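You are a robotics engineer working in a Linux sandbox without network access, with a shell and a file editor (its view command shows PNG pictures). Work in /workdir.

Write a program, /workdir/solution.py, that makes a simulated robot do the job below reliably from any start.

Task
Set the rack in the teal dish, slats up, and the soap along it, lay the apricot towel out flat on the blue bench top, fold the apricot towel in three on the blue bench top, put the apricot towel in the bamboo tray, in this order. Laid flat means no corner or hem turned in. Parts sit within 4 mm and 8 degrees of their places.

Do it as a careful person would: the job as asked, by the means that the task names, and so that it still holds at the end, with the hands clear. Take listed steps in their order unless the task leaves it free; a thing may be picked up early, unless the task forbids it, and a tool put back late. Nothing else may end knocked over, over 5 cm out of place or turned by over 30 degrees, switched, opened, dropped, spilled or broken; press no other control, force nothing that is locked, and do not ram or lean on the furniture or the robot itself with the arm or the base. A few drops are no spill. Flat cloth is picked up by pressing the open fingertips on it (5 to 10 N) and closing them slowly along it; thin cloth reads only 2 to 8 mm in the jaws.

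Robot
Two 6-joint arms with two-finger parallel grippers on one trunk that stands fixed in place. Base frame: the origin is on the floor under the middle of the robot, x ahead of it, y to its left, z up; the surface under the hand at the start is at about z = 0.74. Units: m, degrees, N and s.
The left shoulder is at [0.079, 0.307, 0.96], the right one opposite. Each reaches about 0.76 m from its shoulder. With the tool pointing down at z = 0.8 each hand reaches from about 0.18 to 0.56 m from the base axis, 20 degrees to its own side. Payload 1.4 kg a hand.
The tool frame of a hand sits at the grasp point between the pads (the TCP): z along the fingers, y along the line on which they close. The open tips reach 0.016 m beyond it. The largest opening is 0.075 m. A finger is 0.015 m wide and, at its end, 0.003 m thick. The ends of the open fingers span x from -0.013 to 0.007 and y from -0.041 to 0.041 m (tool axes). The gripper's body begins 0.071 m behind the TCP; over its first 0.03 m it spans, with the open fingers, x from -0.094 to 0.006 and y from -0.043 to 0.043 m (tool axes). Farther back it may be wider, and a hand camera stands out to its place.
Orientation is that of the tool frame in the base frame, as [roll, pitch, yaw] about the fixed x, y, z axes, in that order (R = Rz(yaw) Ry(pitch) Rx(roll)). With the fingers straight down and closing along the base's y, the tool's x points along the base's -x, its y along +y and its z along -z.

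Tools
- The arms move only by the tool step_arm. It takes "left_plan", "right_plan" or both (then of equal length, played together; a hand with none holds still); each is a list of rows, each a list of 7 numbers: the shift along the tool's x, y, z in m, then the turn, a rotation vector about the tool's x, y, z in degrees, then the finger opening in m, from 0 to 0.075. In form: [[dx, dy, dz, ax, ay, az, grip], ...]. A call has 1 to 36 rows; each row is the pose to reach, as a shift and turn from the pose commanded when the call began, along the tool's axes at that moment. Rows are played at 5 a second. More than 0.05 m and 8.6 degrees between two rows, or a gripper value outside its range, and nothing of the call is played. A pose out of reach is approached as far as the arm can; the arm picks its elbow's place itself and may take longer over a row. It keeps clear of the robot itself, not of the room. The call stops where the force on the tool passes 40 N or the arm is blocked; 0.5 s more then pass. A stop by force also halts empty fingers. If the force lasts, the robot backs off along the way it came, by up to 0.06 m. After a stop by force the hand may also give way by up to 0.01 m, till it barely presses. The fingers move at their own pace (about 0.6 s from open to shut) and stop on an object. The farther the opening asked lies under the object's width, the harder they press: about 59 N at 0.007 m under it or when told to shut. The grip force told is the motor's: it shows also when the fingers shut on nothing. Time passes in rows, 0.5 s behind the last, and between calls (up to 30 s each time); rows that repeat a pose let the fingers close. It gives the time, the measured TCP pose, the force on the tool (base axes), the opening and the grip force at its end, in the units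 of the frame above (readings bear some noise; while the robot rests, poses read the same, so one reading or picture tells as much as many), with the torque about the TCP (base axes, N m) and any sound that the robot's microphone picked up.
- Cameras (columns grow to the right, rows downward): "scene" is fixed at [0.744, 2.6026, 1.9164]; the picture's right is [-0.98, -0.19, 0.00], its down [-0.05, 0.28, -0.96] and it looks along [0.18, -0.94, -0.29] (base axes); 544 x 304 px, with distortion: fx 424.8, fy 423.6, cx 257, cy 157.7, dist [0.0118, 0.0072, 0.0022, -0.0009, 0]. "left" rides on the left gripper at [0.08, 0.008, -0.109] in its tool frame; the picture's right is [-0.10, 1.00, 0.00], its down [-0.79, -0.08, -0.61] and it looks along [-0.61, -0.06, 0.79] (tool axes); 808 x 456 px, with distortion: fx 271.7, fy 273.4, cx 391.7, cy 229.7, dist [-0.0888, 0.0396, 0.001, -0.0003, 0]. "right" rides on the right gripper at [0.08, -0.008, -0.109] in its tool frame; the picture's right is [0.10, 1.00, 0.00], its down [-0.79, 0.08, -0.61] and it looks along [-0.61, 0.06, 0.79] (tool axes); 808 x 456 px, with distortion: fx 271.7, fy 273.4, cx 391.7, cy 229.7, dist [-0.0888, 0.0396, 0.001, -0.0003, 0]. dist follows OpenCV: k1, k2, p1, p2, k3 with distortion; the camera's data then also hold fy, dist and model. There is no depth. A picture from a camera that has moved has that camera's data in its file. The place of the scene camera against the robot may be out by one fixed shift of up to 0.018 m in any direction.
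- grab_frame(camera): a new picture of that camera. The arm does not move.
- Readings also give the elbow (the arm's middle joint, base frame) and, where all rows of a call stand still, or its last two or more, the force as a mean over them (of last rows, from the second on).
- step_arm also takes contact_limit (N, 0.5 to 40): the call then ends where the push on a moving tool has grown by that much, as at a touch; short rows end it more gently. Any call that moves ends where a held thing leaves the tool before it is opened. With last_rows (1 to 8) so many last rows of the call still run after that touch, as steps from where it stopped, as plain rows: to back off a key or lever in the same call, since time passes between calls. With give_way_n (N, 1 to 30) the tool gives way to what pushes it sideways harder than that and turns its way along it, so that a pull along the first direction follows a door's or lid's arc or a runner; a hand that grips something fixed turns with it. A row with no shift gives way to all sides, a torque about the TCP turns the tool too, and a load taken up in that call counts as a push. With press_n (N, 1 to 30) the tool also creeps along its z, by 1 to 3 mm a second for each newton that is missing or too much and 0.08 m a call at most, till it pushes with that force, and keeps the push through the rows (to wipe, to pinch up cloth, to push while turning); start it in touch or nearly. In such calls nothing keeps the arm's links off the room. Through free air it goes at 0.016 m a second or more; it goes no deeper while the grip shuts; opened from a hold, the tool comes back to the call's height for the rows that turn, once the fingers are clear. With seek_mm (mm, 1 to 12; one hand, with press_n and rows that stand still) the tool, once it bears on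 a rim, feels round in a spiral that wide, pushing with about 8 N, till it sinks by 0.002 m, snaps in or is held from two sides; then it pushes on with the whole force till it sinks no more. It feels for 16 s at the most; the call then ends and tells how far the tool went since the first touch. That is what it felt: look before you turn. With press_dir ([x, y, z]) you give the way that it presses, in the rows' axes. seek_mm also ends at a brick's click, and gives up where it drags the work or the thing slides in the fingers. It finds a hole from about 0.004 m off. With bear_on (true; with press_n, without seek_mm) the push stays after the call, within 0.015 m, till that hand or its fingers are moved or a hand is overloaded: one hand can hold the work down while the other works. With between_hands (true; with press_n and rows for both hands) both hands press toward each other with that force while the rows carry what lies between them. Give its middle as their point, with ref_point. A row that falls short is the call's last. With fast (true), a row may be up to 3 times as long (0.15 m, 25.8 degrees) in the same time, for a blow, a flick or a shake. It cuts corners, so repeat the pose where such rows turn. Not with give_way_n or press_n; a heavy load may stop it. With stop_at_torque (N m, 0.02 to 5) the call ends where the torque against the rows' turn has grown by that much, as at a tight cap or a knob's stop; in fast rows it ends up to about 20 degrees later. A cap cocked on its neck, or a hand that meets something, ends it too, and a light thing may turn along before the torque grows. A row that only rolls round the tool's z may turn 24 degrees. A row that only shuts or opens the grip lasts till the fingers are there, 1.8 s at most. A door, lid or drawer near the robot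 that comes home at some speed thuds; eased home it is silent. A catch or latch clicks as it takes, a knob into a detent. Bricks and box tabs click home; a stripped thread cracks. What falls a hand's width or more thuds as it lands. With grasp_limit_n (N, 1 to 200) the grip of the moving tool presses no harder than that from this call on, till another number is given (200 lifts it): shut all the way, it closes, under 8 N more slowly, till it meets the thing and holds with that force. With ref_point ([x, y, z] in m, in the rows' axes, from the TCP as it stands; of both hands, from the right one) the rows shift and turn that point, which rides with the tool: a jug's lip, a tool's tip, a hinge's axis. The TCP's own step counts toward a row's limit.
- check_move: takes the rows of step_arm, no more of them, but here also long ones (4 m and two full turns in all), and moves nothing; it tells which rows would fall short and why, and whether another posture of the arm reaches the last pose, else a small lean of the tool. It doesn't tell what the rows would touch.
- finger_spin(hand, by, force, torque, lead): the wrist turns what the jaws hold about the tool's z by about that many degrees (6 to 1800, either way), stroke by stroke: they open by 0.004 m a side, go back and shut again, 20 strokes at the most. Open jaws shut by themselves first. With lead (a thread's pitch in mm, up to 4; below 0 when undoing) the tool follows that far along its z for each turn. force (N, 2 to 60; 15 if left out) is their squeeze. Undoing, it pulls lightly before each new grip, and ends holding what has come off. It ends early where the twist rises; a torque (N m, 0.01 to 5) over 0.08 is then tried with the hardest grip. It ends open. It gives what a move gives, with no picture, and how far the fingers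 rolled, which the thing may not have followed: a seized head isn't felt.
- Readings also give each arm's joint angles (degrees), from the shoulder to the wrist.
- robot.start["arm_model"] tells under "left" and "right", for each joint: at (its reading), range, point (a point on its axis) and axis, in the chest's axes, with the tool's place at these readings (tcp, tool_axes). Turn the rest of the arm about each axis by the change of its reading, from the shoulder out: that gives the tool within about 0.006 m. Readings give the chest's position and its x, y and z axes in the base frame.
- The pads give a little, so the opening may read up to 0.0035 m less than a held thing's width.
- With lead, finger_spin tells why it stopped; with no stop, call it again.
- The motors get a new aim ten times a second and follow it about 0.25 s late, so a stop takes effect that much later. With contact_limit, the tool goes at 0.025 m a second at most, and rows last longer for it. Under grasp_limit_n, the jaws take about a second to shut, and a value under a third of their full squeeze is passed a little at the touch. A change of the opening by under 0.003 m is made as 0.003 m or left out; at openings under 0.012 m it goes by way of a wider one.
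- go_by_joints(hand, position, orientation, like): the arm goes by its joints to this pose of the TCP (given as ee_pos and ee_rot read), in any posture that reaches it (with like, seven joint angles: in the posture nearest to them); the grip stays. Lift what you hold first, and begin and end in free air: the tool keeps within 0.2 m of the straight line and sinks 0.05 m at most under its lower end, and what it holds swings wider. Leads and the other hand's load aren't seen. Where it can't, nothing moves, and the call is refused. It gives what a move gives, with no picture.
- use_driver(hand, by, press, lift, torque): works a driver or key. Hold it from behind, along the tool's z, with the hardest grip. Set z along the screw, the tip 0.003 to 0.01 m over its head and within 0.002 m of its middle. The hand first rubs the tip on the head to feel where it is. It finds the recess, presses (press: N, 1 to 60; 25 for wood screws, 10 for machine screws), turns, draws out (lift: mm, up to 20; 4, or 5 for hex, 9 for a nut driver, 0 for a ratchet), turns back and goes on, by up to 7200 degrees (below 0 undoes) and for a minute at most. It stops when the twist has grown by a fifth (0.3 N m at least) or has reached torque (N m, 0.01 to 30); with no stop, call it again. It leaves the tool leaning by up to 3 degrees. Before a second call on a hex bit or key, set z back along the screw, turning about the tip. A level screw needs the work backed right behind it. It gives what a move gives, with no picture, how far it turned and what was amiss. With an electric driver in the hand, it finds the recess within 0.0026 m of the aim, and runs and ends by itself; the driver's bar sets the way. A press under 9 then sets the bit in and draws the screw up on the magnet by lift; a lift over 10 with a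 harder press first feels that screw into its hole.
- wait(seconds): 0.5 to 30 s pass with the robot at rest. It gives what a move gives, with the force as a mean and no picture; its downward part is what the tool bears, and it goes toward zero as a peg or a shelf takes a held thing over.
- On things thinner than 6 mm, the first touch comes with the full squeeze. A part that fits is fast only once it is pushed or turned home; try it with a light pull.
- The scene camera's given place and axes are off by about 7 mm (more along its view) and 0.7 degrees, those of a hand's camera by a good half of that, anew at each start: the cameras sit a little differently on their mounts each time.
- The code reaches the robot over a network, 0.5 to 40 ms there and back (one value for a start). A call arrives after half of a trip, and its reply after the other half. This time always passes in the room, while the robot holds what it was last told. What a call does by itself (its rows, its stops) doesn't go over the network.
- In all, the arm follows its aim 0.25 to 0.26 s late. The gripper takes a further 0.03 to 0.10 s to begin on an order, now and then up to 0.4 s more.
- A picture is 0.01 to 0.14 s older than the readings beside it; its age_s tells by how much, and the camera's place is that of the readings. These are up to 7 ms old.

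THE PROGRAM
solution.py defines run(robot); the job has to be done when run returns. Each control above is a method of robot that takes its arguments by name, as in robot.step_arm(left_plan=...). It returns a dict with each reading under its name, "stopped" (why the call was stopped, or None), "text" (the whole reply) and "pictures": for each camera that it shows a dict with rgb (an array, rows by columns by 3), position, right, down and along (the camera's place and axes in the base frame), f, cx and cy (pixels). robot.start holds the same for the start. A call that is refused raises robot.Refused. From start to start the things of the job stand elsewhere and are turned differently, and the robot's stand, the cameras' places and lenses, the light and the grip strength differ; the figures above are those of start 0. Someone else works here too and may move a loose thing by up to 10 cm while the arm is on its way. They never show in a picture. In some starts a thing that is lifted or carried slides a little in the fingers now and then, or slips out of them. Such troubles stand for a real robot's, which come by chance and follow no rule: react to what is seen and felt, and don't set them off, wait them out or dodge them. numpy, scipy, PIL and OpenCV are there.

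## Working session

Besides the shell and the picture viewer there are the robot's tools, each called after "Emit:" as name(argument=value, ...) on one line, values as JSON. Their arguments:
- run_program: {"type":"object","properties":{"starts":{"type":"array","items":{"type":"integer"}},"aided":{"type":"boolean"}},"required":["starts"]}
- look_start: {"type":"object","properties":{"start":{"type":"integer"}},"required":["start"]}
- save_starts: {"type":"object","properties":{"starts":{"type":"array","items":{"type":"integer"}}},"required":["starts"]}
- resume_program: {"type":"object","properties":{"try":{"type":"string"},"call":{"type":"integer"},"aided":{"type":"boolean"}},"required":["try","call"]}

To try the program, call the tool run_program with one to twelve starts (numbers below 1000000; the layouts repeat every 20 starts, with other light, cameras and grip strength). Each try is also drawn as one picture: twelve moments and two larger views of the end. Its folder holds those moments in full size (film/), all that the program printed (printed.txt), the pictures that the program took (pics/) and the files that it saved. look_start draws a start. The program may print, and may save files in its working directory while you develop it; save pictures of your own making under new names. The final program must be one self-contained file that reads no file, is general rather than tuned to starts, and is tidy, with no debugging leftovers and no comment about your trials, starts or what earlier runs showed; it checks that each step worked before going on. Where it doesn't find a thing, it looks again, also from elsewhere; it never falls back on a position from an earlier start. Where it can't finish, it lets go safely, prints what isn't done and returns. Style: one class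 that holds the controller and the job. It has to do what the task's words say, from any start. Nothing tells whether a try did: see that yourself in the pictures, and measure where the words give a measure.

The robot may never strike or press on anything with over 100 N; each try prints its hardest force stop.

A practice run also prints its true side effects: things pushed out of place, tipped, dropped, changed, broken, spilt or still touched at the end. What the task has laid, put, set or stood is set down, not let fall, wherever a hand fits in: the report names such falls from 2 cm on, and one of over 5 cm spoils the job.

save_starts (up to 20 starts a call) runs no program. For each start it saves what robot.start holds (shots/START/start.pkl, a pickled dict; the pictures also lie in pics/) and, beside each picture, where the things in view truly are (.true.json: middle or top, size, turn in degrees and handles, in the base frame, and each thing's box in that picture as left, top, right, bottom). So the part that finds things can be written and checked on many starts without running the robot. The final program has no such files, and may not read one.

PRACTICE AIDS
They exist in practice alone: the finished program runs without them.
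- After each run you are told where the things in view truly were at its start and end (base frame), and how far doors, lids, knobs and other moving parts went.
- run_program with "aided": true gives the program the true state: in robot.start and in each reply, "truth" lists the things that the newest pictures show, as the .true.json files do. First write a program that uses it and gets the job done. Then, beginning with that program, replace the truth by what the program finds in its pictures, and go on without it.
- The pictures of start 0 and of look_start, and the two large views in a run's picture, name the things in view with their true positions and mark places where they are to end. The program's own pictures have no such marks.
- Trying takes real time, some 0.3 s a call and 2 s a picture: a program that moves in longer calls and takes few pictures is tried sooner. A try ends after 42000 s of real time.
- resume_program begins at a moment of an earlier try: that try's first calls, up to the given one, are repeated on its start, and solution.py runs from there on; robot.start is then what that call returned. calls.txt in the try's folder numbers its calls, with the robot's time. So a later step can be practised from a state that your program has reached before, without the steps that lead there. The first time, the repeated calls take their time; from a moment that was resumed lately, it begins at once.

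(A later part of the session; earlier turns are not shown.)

View /tmp/z.png

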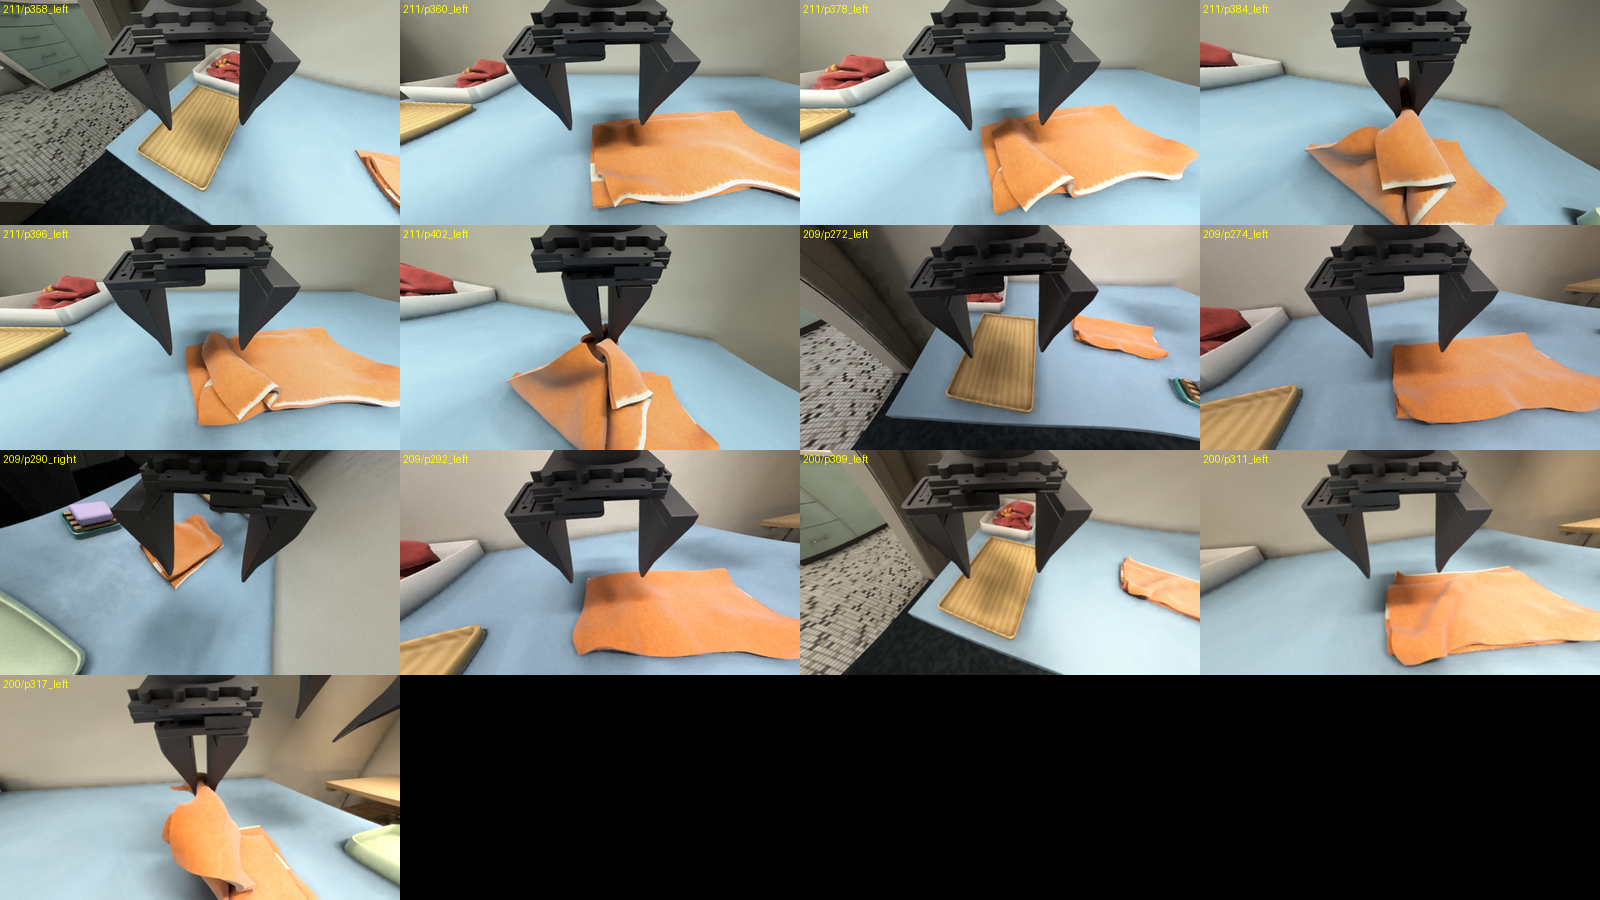

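```bash
cd /workdir/dev; wc -l part*.py; cat part8_job.py; cat part7_fold.py
```

```text
   147 part0_head.py
   200 part1_motion.py
   386 part2_vision.py
   260 part3_parts.py
   221 part4_cloth.py
   128 part5_clothsight.py
   285 part6_spread.py
   156 part7_fold.py
    44 part8_job.py
     3 part9_tail.py
  1830 total

    # ------------------------------------------------------------------ the job

    def towel_job(self):
        """Lay the towel out, fold it and put it in the tray; from the start again if it comes apart."""
        if "tray" not in self.found:
            self.find("tray", "left")
        for _ in range(6):
            self.steps_done = 2
            towel = self.spread_out()
            self.steps_done = 3
            self.check_parts()
            towel = self.fold(towel)
            if towel:
                self.steps_done = 4
                if self.put_in_tray(towel):
                    self.steps_done = 5
                    return
        raise RuntimeError("the towel kept coming apart")

    def let_go_safely(self):
        """Set down whatever the hands hold."""
        if all(self.hold.values()):
            self.hand_over("left")
        for hand in HANDS:
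            if self.hold[hand]:
                self.set_down(hand)
            elif self.grip[hand] == 0.0:
                self.lower_part(hand)
                self.set_grip([hand], OPEN, 3)

    def run(self):
        try:
            self.survey()
            for name in ("rack", "soap"):
                self.seat(name, self.thing(name) if name in self.found else None)
                self.steps_done += 1
            self.towel_job()
            self.check_parts()
        except (RuntimeError, self.robot.Refused) as trouble:
            print(f"Stopped: {trouble}. Not done: {', '.join(STEPS[self.steps_done:] or STEPS[1:2])}.")
            self.let_go_safely()
        self.park(HANDS)


    # ------------------------------------------------------------------ folding

    def end_corners(self, towel, hand, pull=0.0):
        """The near and the far corner of the flat towel's end on a hand's side, once the near one is pulled toward the robot."""
        swing = rot(2, SIDE[hand] * np.degrees(pull / 0.65))
        near, far = (towel.corners[i, SIDE[hand]] for i in (-1, 1))
        return [(near - pull * towel.ahead + swing @ (place - near), heading(swing @ (-i * towel.ahead - SIDE[hand] * towel.across)), 0.1)
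                for place, i in ((near, -1), (far, 1))]

    def pull_for(self, towel, hand):
        """How far an end has to be pulled by the other hand till the hand on its side reaches its far corner; None if it can't."""
        hem = heading(towel.ahead)
        for pull in np.arange(0.0, 0.115, 0.01):
            near, far = self.end_corners(towel, hand, pull)
            if not self.corner_pose(OTHER[hand], near, hem):
                return None
            if self.corner_pose(hand, far, hem):
                return pull
        return None

    def pull_corner(self, hand, point):
        """Draw a held corner to a point, as low as can be with the wrist out of the other arm's way."""
        poses = ((at(point, height), facing(yaw * SIDE[hand], tilt))
                 for height in (0.02, 0.035, 0.05, 0.065, 0.08) for tilt in (48, 42) for yaw in (-40, -30, -50, -70))
        tip, axes = next((pose for pose in poses if self.can_be(hand, pose[0] - pose[1] @ TIP, pose[1])), (point, self.pose(hand)[1]))
        self.rise([hand], tip[2] - TOP)
        self.move(hand, tip - axes @ TIP, axes, pace=0.012, hold=1)

    def take_end(self, towel):
        """Pinch up both corners of one end of the flat towel; gives the hand that has the far one, or None."""
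        pulls = {hand: self.pull_for(towel, hand) for hand in HANDS}
        hand = min((hand for hand in HANDS if pulls[hand] is not None), key=pulls.get, default=None)
        self.note("pulls", pulls)
        if hand is None:
            return None
        puller, hem = OTHER[hand], heading(towel.ahead)
        near, far = self.end_corners(towel, hand)[0], self.end_corners(towel, hand, pulls[hand])[1]
        self.move(hand, *self.air_pose(hand, at(far[0] - 0.13 * towel.ahead + 0.14 * SIDE[hand] * towel.across, 0.19), 18), OPEN)
        if not self.take_corner(puller, [near], near[0], 0.01, hem):
            return None
        start, error = self.tip(puller), np.zeros(3)
        for pull in max(0.0, pulls[hand] - 0.02) + np.arange(0.0, 0.05, 0.015):
            self.pull_corner(puller, start - pull * towel.ahead)
            place, inward, leg = self.end_corners(towel, hand, pull + 0.015)[1]
            far = place + error, inward, leg
            seen = self.same_corner(self.corners_in(self.chart([self.look(hand)])), far, 0.05)
            self.note("corners", [seen] if seen else [])
            far = seen or far
            error = far[0] - place
            if self.corner_pose(hand, (far[0] + 0.004 * towel.ahead, *far[1:]), hem):
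                break
        if self.has_cloth(puller) and self.take_corner(hand, [far], far[0], 0.01, hem):
            return hand
        self.let_go([puller])
        return None

    def fold(self, towel):
        """Lift the flat towel by one end and lower it to and fro, so that it lies in three layers; gives its measures, or None."""
        hand = self.take_end(towel)
        if hand is None:
            return None
        side, half = SIDE[hand], min(self.apart() / 2 + 0.004, TOWEL[1] / 2 - 0.02)
        start, skew = (self.tip("left") + self.tip("right")) / 2, -15.0 * side
        stack = self.free_spot((TOWEL[0] / 3 + 0.02, TOWEL[1] + 0.02), skew, (0.56, -0.02 * side))
        ahead, drift = rot(2, skew)[:, 0], 0.017 * side * rot(2, skew)[:, 1]  # the free end lands toward the near corner's side
        peeled = at(start + [0.02, -0.1 * side, 0.0], 0.28)
        self.note("end", round(half, 3), stack)
        legs = (([at(start, 0.07), at(start + [0.015, -0.025 * side, 0.0], 0.11)], -84 * side, 0.11),
                ([peeled], -65 * side, 0.13),
                ([at((peeled + stack) / 2, 0.43)], -45 * side, 0.13),
                ([at(stack + drift + 0.02 * ahead, 0.48)], skew, 0.11),
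                ([at(stack + drift + 0.06 * ahead, 0.455)], skew, 0.08),
                ([at(stack + drift + 0.06 * ahead, 0.435), at(stack + drift / 2 - 0.078 * ahead, 0.315)], skew, 0.09),
                ([at(stack + 0.067 * ahead, 0.165)], skew, 0.09),
                ([at(stack - 0.05 * ahead, 0.045), at(stack - 0.062 * ahead, 0.028)], skew, 0.09))
        for middles, askew, speed in legs:
            attitudes = {h: self.edge_attitude(h, middles[-1] + half * SIDE[h] * rot(2, askew)[:, 1], askew) for h in HANDS}
            if abs(askew) > 60:
                attitudes[OTHER[hand]] = 50, 10 * side, 0  # keeps the wrist that reaches across from the other arm
            if not self.lead_edge(middles, attitudes, speed, half, askew):
                return None
            self.note("stroke")
        self.let_go(HANDS, 0.035)
        self.note("stroke")
        towel = self.inspect(stack, TOWEL[0] / 3, 0.012)
        return towel if self.is_folded(towel) else None

    @staticmethod
    def is_folded(towel):
        """Whether the towel's outline is a neat rectangle of its width by a third of its length."""
        if towel is None:
            return False
        short, long = sorted((towel.span, towel.depth))
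        return abs(short - TOWEL[0] / 3) < 0.04 and abs(long - TOWEL[1]) < 0.035 and towel.area > 0.85 * short * long

    # ------------------------------------------------------------------ into the tray

    def carry_stack(self, points, yaw, speed=0.1):
        """Lead the left hand with the folded towel along points; tells whether it holds on."""
        roll = np.clip(yaw - heading(points[-1] - SHOULDER["left"]), -104, 104)
        self.sweep({"left": points}, {"left": (0, roll, 0)}, speed)
        return self.has_cloth("left")

    def take_stack(self, towel, inset):
        """Pinch the folded towel that far from its left end and lift it there; gives the hand's yaw if all layers came along."""
        hand, end = "left", towel.middle + towel.across * towel.span / 2
        pose = self.pinch_pose(hand, end - inset * towel.across, heading(towel.across))
        self.make_room(OTHER[hand])
        end = pose and self.edge_near(self.hover(hand, pose[0] + [0, 0, 0.02], pose[1]), end, towel.across)
        pose = None if end is None else self.pinch_pose(hand, end - inset * towel.across, heading(towel.across))
        if pose and self.pinch(hand, *pose, 0.06, 9, pile=0.03) and self.width(hand) > 0.006:
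            start, yaw = self.tip(hand), wrap(heading(pose[1][:, 1]) - 90)
            self.carry_stack([at(start, 0.05), at(start - 0.08 * towel.across, 0.135)], yaw)
            chart = self.chart([self.look(hand)])
            spots = [end - i * towel.across + j * towel.ahead for i in (0.025, 0.035, 0.045) for j in np.arange(0.0, 0.06, 0.01)]
            self.note("stack", inset, self.width(hand), self.cells(chart, chart.cloth, spots).mean().round(2))
            if self.cells(chart, chart.cloth, spots).mean() < 0.4 and self.has_cloth(hand):
                return yaw
            self.carry_stack([at(start, 0.04), at(start, 0.02)], yaw)
        self.note("thin", inset, self.width(hand))
        self.let_go([hand], 0.04)
        return None

    def put_in_tray(self, towel):
        """Carry the folded towel by one end and lay it in the tray; tells whether it lies there."""
        hand = "left"
        self.views_of({hand: self.thing("tray")[0]}, 0.17, 0.22, 5)
        for inset in (0.032, 0.042, 0.036, 0.05):
            yaw = self.take_stack(towel, inset)
            if yaw is not None:
                break
            towel = self.inspect(towel.middle, TOWEL[0] / 3, 0.012)
            if not self.is_folded(towel):
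                return False
        else:
            return False
        place, axes = self.thing("tray")
        axes = rot(2, wrap(heading(axes[:, 0]), 180))
        turned = yaw + heading(axes[:, 0]) + 90 - heading(towel.ahead)
        steps = (0.085, 0.285), (0.085, 0.225), (0.045, 0.18), (-0.045, 0.125), (-0.115, 0.07), (-0.145, 0.04), (-0.145, 0.022)
        lower = [at(place + axes @ [ahead + inset, 0.005, 0.0], up) for ahead, up in steps]
        held = (self.carry_stack([at(self.tip(hand) - 0.02 * towel.across, 0.285)], yaw)
                and self.carry_stack(lower[:1], turned) and self.carry_stack(lower[1:], turned, 0.08))
        self.note("down")
        self.let_go([hand], 0.04)
        return held and self.in_tray()

    def in_tray(self):
        """Whether the towel lies folded inside the tray."""
        place = self.thing("tray")[0]
        views = [view for back, aside in ((0.2, -0.04), (0.19, 0.05), (0.06, 0.0))
                 for view in self.views_of({"left": place + [0, aside, 0]}, back, 0.23, 0)]
        towel = self.measure(self.chart(views, 0.018))
        self.note("inspect", towel)
        return self.is_folded(towel) and all(self.distance("tray", c) < 0.008 for c in towel.corners.values())
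```

```bash
cd /workdir/dev; cat part0_head.py part1_motion.py
```

```text
"""Soap dish and guest towel job for a robot with two soft arms and hand cameras.

The arms' readings are some degrees and millimetres off, so every picture is also used to
refine a model of each arm and its camera against the bench's edges and the things on it.
All poses in the job are true poses in the base frame; the model turns them into readings.
"""
from types import SimpleNamespace

import cv2
import numpy as np
from scipy.linalg import block_diag
from scipy.spatial.transform import Rotation

HANDS = ("left", "right")
SIDE = {"left": 1, "right": -1}
OTHER = {"left": "right", "right": "left"}

STEPS = ("the rack in the dish", "the soap on the rack", "the towel laid flat", "the towel folded", "the towel in the tray")

# The robot (m, degrees).
SHOULDER = {hand: np.array([0.06, 0.3 * SIDE[hand], 0.96]) for hand in HANDS}
UPPER_ARM, FOREARM, WRIST_DROP, SHOULDER_OUT = 0.264, (0.245, 0.06), 0.074, 0.02
WRIST_TO_TCP = np.array([-0.044, 0.0, -0.1663])
JOINT_LOW = np.array([-148.0, -88.0, 2.0, -88.0, 2.0, -118.0])
JOINT_HIGH = np.array([173.0, 118.0, 175.0, 88.0, 178.0, 118.0])
FRICTION = np.array([0.26, 0.72, 0.35, 0.2, 0.42, 0.31])  # how far each joint trails its aim
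FULL_STRETCH, LEAST_BEND = 0.512, 27.0
DOWN = np.diag([-1.0, 1.0, -1.0])
TIP = np.array([-0.002, 0.0, 0.016])  # middle of the fingertips in the tool frame
FINGER = np.array([[0.007, 0.0, 0.016], [-0.013, 0.0, 0.016], [-0.06, 0.0, -0.06], [0.007, 0.03, -0.06]])
CAMERA_BODY = np.array([0.087, 0.0, -0.118])
OPEN = 0.075

# The things: length, width, height (m).
TOP = 0.74
SIZE = {"bench": (0.69, 1.186, 0.036), "dish": (0.104, 0.064, 0.016), "rack": (0.09, 0.05, 0.022),
        "soap": (0.07, 0.044, 0.024), "tray": (0.329, 0.209, 0.02), "basket": (0.2, 0.2, 0.035)}
TOWEL = (0.45, 0.26)
CELL = 0.002  # the grain of charts of the bench
STANDING = {"dish": 0.052, "tray": 0.02, "basket": 0.036}  # heights of what the towel has to keep off
HANG = {hand: np.array([0.52, 0.03 * SIDE[hand]]) for hand in HANDS}  # where each hand lets the towel hang
HANG_HEIGHT = 0.635
SIDEWAYS = {hand: -98.0 * SIDE[hand] for hand in HANDS}  # the roll at which cloth leaves the jaws toward the other hand
GRASP_HEIGHT, CARRY_HEIGHT = 0.0135, 0.042  # fingertips over a part's underside; a carried part over the bench
SEAT = {"rack": 0.004, "soap": 0.026}  # height of each part's underside when it is in its place
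SEATED = {"rack": 0.0018, "soap": 0.0022}  # how far off a part may be seen, so as to be well within its limit

# What is estimated: for each arm six joint offsets (degrees), the camera's shift (mm) and turn
# (degrees) on its mount, its lens scale (%) and centre (px); for each thing x, y (mm) and turn.
SLOT = {"left": slice(0, 15), "right": slice(15, 30), "bench": slice(30, 33), "dish": slice(33, 36),
        "tray": slice(36, 39), "rack": slice(39, 42), "soap": slice(42, 45), "basket": slice(45, 48)}
SLOTS = 48
ARM_SPREAD = [0.9, 0.9, 0.9, 2.4, 1.5, 1.3, 2.8, 2.8, 2.8, 0.3, 0.3, 0.3, 1.2, 2.0, 2.0]
EDGE_NOISE = {"bench": 8.0, "tray": 8.0, "basket": 12.0, "dish": 3.5, "rack": 3.5, "soap": 3.5}  # px
JOINT_PLAY = np.array([0.2, 0.2, 0.2, 0.45, 0.5, 0.45])


def rot(axis, degrees):
    """Rotation matrix about the base's x (0), y (1) or z (2)."""
    c, s = np.cos(np.radians(degrees)), np.sin(np.radians(degrees))
    i, j = (axis + 1) % 3, (axis + 2) % 3
    m = np.eye(3)
    m[i, i], m[i, j], m[j, i], m[j, j] = c, -s, s, c
    return m


def turn(vector):
    """Rotation matrix of a rotation vector in degrees."""
    return cv2.Rodrigues(np.radians(np.asarray(vector, float)))[0]


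def turn_of(matrix):
    """Rotation vector in degrees of a rotation matrix."""
    return Rotation.from_matrix(matrix).as_rotvec(degrees=True)


def unit(v):
    return np.asarray(v, float) / (np.linalg.norm(v) + 1e-12)


def heading(v):
    return float(np.degrees(np.arctan2(v[1], v[0])))


def wrap(degrees, period=360.0):
    return (degrees + period / 2) % period - period / 2


def at(point, height):
    """The point's x and y at a height over the bench top."""
    return np.array([point[0], point[1], TOP + height])


def facing(yaw, tilt=0.0, toward=None):
    """Tool orientation: camera looking along yaw, fingers leaning by tilt toward a heading."""
    toward = yaw if toward is None else toward
    return rot(2, toward) @ rot(1, -tilt) @ rot(2, yaw - toward) @ DOWN


def rounded(length, width, radius, z):
    """Points round a rectangle with rounded corners."""
    a = np.radians(np.arange(4)[:, None] * 90 + np.arange(0, 91, 30))
    x = np.array([[1], [-1], [-1], [1]]) * (length / 2 - radius) + radius * np.cos(a)
    y = np.array([[1], [1], [-1], [-1]]) * (width / 2 - radius) + radius * np.sin(a)
    return np.c_[x.ravel(), y.ravel(), np.full(x.size, z)]


def block(length, width, low, high):
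    return np.array([[i * length / 2, j * width / 2, z] for i in (-1, 1) for j in (-1, 1) for z in (low, high)])


# Points that span each thing's outline, from the middle of its underside (the bench: of its top).
SHAPE = {
    "bench": block(*SIZE["bench"][:2], -SIZE["bench"][2], 0.0),
    "dish": np.vstack([rounded(0.1041, 0.0641, 0.01, 0.014), rounded(0.1019, 0.0606, 0.0085, 0.0034)]),
    "rack": np.vstack([block(0.0892, 0.0496, 0.017, 0.022), block(0.077, 0.042, 0.0, 0.017)]),
    "soap": np.vstack([rounded(0.0696 - 2 * k, 0.0438 - 2 * k, 0.0074 - k, z) for k, dz in
                       ((0.0, 0.007), (0.001, 0.0035), (0.0035, 0.001), (0.0065, 0.0)) for z in (dz, 0.024 - dz)]),
    "basket": np.vstack([rounded(0.2, 0.2, 0.016, z) for z in (0.0, 0.035)]),
    "tray": np.vstack([rounded(0.329, 0.209, 0.012, 0.02), rounded(0.321, 0.201, 0.012, 0.0)]),
}


class BenchJob:
    """The controller, the vision and the job."""

    def __init__(self, robot):
        self.robot = robot
        self.reading = dict(robot.start)
        self.grip = {hand: OPEN for hand in HANDS}
        self.mount = {}
        for hand in HANDS:
            picture = robot.start["pictures"][hand]
            place, axes = self.read_pose(hand)
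            self.mount[hand] = (axes.T @ (picture["position"] - place), axes.T @ self.picture_axes(picture))
        self.state = np.zeros(SLOTS)
        self.covariance = np.diag(np.r_[ARM_SPREAD, ARM_SPREAD, [100.0, 100.0, 0.1], [300.0, 300.0, 90.0] * 5] ** 2)
        self.play = {hand: np.zeros(6) for hand in HANDS}
        self.lead = {hand: np.zeros(6) for hand in HANDS}
        self.bench_colour = {}
        self.found, self.tips_known = set(), set()
        self.on_bench = {"dish", "tray", "basket", "rack", "soap"}
        self.rack_offset = np.zeros(3)
        self.hold = dict.fromkeys(HANDS)  # the towel "anywhere", or a corner that was taken "hanging" or lying "flat"
        self.clamp = dict.fromkeys(HANDS)  # the tool's axes in those of a corner that was taken flat
        self.steps_done = 0

    # ------------------------------------------------------------------ kinematics

    @staticmethod
    def forward(hand, q):
        """TCP pose at six joint angles."""
        axes = rot(2, -SIDE[hand] * q[0])
        place = SHOULDER[hand] + axes[:, 0] * SHOULDER_OUT
        for angle, link in ((q[1], (0, 0, UPPER_ARM)), (q[2] - 90, (FOREARM[0], 0, FOREARM[1])),
                            (q[3] - 90, (0, 0, -WRIST_DROP))):
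            axes = axes @ rot(1, angle)
            place = place + axes @ link
        axes = axes @ rot(0, SIDE[hand] * (q[4] - 90)) @ rot(2, SIDE[hand] * q[5])
        return place + axes @ WRIST_TO_TCP, axes @ DOWN

    @staticmethod
    def inverse(hand, place, axes):
        """Joint angles for a TCP pose, and how far the arm is stretched for it."""
        wrist = place - axes @ DOWN @ WRIST_TO_TCP - SHOULDER[hand]
        swing = heading(wrist)
        local = rot(2, -swing) @ axes @ DOWN
        pitch = np.arctan2(local[0, 2], local[2, 2])
        out = np.hypot(*wrist[:2]) - SHOULDER_OUT + WRIST_DROP * np.sin(pitch)
        up = wrist[2] + WRIST_DROP * np.cos(pitch)
        stretch, forearm = np.hypot(out, up), np.hypot(*FOREARM)
        bend = np.arccos(np.clip((stretch ** 2 - UPPER_ARM ** 2 - forearm ** 2) / (2 * UPPER_ARM * forearm), -1, 1))
        q2 = np.arctan2(out, up) - np.arctan2(forearm * np.sin(bend), UPPER_ARM + forearm * np.cos(bend))
        q3 = bend + np.arctan2(FOREARM[1], FOREARM[0])
        q5 = np.pi / 2 - SIDE[hand] * np.arcsin(np.clip(local[1, 2], -1, 1))
        q6 = SIDE[hand] * np.arctan2(local[1, 0], local[1, 1])
        return np.r_[-SIDE[hand] * swing, np.degrees([q2, q3, pitch - q2 - q3 + np.pi, q5, q6])], stretch

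    def slack(self, hand, place, axes, joints=6):
        """How much room the arm has left at a pose, in degrees or mm; below 0 it is out of reach."""
        q, stretch = self.inverse(hand, place, axes)
        q = q - self.offsets(hand)
        return min(*np.minimum(q - JOINT_LOW, JOINT_HIGH - q)[:joints], (FULL_STRETCH - stretch) * 1000)

    def offsets(self, hand):
        return self.state[SLOT[hand]][:6] + self.play[hand]

    def read_pose(self, hand):
        axes = Rotation.from_euler("xyz", self.reading[hand + "_ee_rot"], degrees=True).as_matrix()
        return np.array(self.reading[hand + "_ee_pos"], float), axes

    def joints(self, hand):
        return self.inverse(hand, *self.read_pose(hand))[0]

    def pose(self, hand):
        """Where the TCP truly is."""
        return self.forward(hand, self.joints(hand) + self.offsets(hand))

    def tip(self, hand):
        place, axes = self.pose(hand)
        return place + axes @ TIP

    def width(self, hand):
        return self.reading[hand + "_gripper_width"]

    # ------------------------------------------------------------------ motion

    def step(self, **arguments):
        reply = self.robot.step_arm(**arguments)
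        self.reading.update(reply)
        return reply["stopped"]

    def between(self, hand, start, end, count):
        """Poses from start to end: in a straight line where the arm can follow that, else by its joints."""
        parts = np.arange(1, count + 1) / count
        line = [start[0] + (end[0] - start[0]) * t for t in parts]
        change = turn_of(end[1] @ start[1].T)
        q0, q1 = self.inverse(hand, *start)[0], self.inverse(hand, *end)[0]
        by_joints = [self.forward(hand, q0 + (q1 - q0) * t) for t in parts]
        least = min(0.0, self.slack(hand, *start), self.slack(hand, *end)) - 1.0
        for way in ([(p, turn(change * t) @ start[1]) for p, t in zip(line, parts)],
                    [(p, pose[1]) for p, pose in zip(line, by_joints)]):
            if all(self.slack(hand, *pose) >= least for pose in way):
                return way
        return by_joints

    def follow(self, ways, pace=0.04, hold=0, **options):
        """Move hands together through equally many (place, axes, opening) each; None keeps a value."""
        last = {hand: self.pose(hand) for hand in ways}
        rows = {hand: [] for hand in ways}
        for goals in zip(*ways.values()):
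            ends = {hand: (last[hand][0] if g[0] is None else np.asarray(g[0], float),
                           last[hand][1] if g[1] is None else g[1]) for hand, g in zip(ways, goals)}
            count = 1
            while True:
                legs = {hand: [last[hand]] + self.between(hand, last[hand], ends[hand], count) for hand in ways}
                excess = max(self.stride(a, b, pace, 7.5) for leg in legs.values() for a, b in zip(leg, leg[1:]))
                if excess <= 1.0 or count > 100:
                    break
                count = max(count + 1, int(np.ceil(count * excess)))
            for hand, goal in zip(ways, goals):
                opening = self.grip[hand] if goal[2] is None else goal[2]
                rows[hand] += [(*pose, opening) for pose in legs[hand][1:]]
                self.grip[hand] = opening
            last = ends
        return self.play_rows({hand: rows[hand] + rows[hand][-1:] * hold for hand in ways}, **options)

    @staticmethod
    def stride(a, b, length, angle):
        """The step between two poses, as a share of the greatest one allowed."""
        return max(np.linalg.norm(b[0] - a[0]) / length, np.linalg.norm(turn_of(b[1] @ a[1].T)) / angle)

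    def play_rows(self, rows, yielding=False, **options):
        """Send rows of true poses, with each joint's aim ahead of the joint by what its friction holds back.

        What else an arm falls short by is made up for in the next call; yielding arms don't pull against each other for it.
        """
        aims, limits = {}, np.array([0.0495, 8.5]) * (3 if options.get("fast") else 1)
        for hand in rows:
            self.free_elbow(hand)
            before, lead = self.joints(hand), self.lead[hand]
            aims[hand] = [(before + lead, rows[hand][0][2])]
            for place, axes, opening in rows[hand]:
                q = self.bent(self.inverse(hand, place, axes)[0] - self.offsets(hand), LEAST_BEND)
                lead = np.clip(lead + 12 * (q - before), -FRICTION, FRICTION)
                aims[hand].append((q + lead, opening))
                before = q
        i = 1
        while i < len(next(iter(aims.values()))):
            if all(self.stride(self.forward(hand, aim[i - 1][0]), self.forward(hand, aim[i][0]), *limits) <= 1
                   for hand, aim in aims.items()):
                i += 1
            else:
                for aim in aims.values():
                    aim.insert(i, ((aim[i - 1][0] + aim[i][0]) / 2, aim[i][1]))
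        for first in range(0, i - 1, 36):
            plans = {}
            for hand, aim in aims.items():
                p0, r0 = self.forward(hand, aim[first][0])
                poses = [(*self.forward(hand, q), opening) for q, opening in aim[first + 1:first + 37]]
                plans[hand + "_plan"] = [[float(v) for v in (*(r0.T @ (p - p0)), *turn_of(r0.T @ r), opening)]
                                         for p, r, opening in poses]
            stopped = self.step(**plans, **options)
            if any(np.linalg.norm(self.forward(hand, aim[:first + 37][-1][0])[0] - self.read_pose(hand)[0]) > 0.04
                   for hand, aim in aims.items()):
                stopped = stopped or "fell short"
            for hand, aim in aims.items():
                self.lead[hand] = np.zeros(6) if stopped else self.lead_left(hand, aim[:first + 37][-1][0], yielding)
            if stopped:
                return stopped
        return None

    @staticmethod
    def bent(q, least):
        """Joint angles with the elbow bent by that much at least, and the hand turned as before."""
        return q + max(0.0, least - q[2]) * np.array([0, -0.5, 1, -0.5, 0, 0])

    def free_elbow(self, hand):
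        """Bend an elbow again that has gone through the straight arm; rows can't do that."""
        if self.reading[hand + "_joint angles"][3] < 16:
            q = self.bent(self.joints(hand), LEAST_BEND + 10)
            place, axes = self.forward(hand, q)
            self.reading.update(self.robot.go_by_joints(
                hand=hand, position=place.tolist(), like=np.insert(q, 2, 0.0).tolist(),
                orientation=Rotation.from_matrix(axes).as_euler("xyz", degrees=True).tolist()))
            self.lead[hand] = np.zeros(6)

    def lead_left(self, hand, aim, yielding):
        """How far an aim is taken to lie ahead of the joints: by their friction, and by the pull of cloth between the hands."""
        place, axes = self.read_pose(hand)
        outward = unit(place - self.read_pose(OTHER[hand])[0])
        held_back = max(0.0, (self.forward(hand, aim)[0] - place) @ outward) if yielding else 0.0
        free = self.inverse(hand, place + held_back * outward, axes)[0]
        return free - self.joints(hand) + np.clip(aim - free, -FRICTION, FRICTION)

    def move(self, hand, place=None, axes=None, opening=None, **options):
        return self.follow({hand: [(place, axes, opening)]}, **options)

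    def settle(self, hand, place, axes, within=0.001, tries=4):
        """Work a hand up to a pose against the joints' friction; its height may be off by twice as much."""
        for attempt in range(tries + 1):
            now = self.pose(hand)
            if np.linalg.norm((now[0] - place) * [1, 1, 0.5]) < within and self.stride(now, (now[0], axes), 1, 1.2) < 1:
                return True
            if attempt < tries:
                self.move(hand, place, axes, pace=0.012)
        return False

    def set_grip(self, hands, opening, rows=2, **options):
        for hand in hands:
            self.grip[hand], self.lead[hand] = opening, np.clip(self.lead[hand], -FRICTION, FRICTION)
        return self.step(**{hand + "_plan": [[0.0] * 6 + [float(opening)]] * rows for hand in hands}, **options)

    def rise(self, hands, height):
        """Lift hands straight up until their tips are at least that high over the bench."""
        ways = {}
        for hand in hands:
            lack = TOP + height - self.tip(hand)[2]
            if lack > 0.005:
                ways[hand] = [(self.pose(hand)[0] + [0, 0, lack], None, None)]
        if ways:
            self.follow(ways)

    @staticmethod
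    def rest_pose(hand):
        return np.array([0.27, 0.4 * SIDE[hand], 0.98]), facing(0.0)
```

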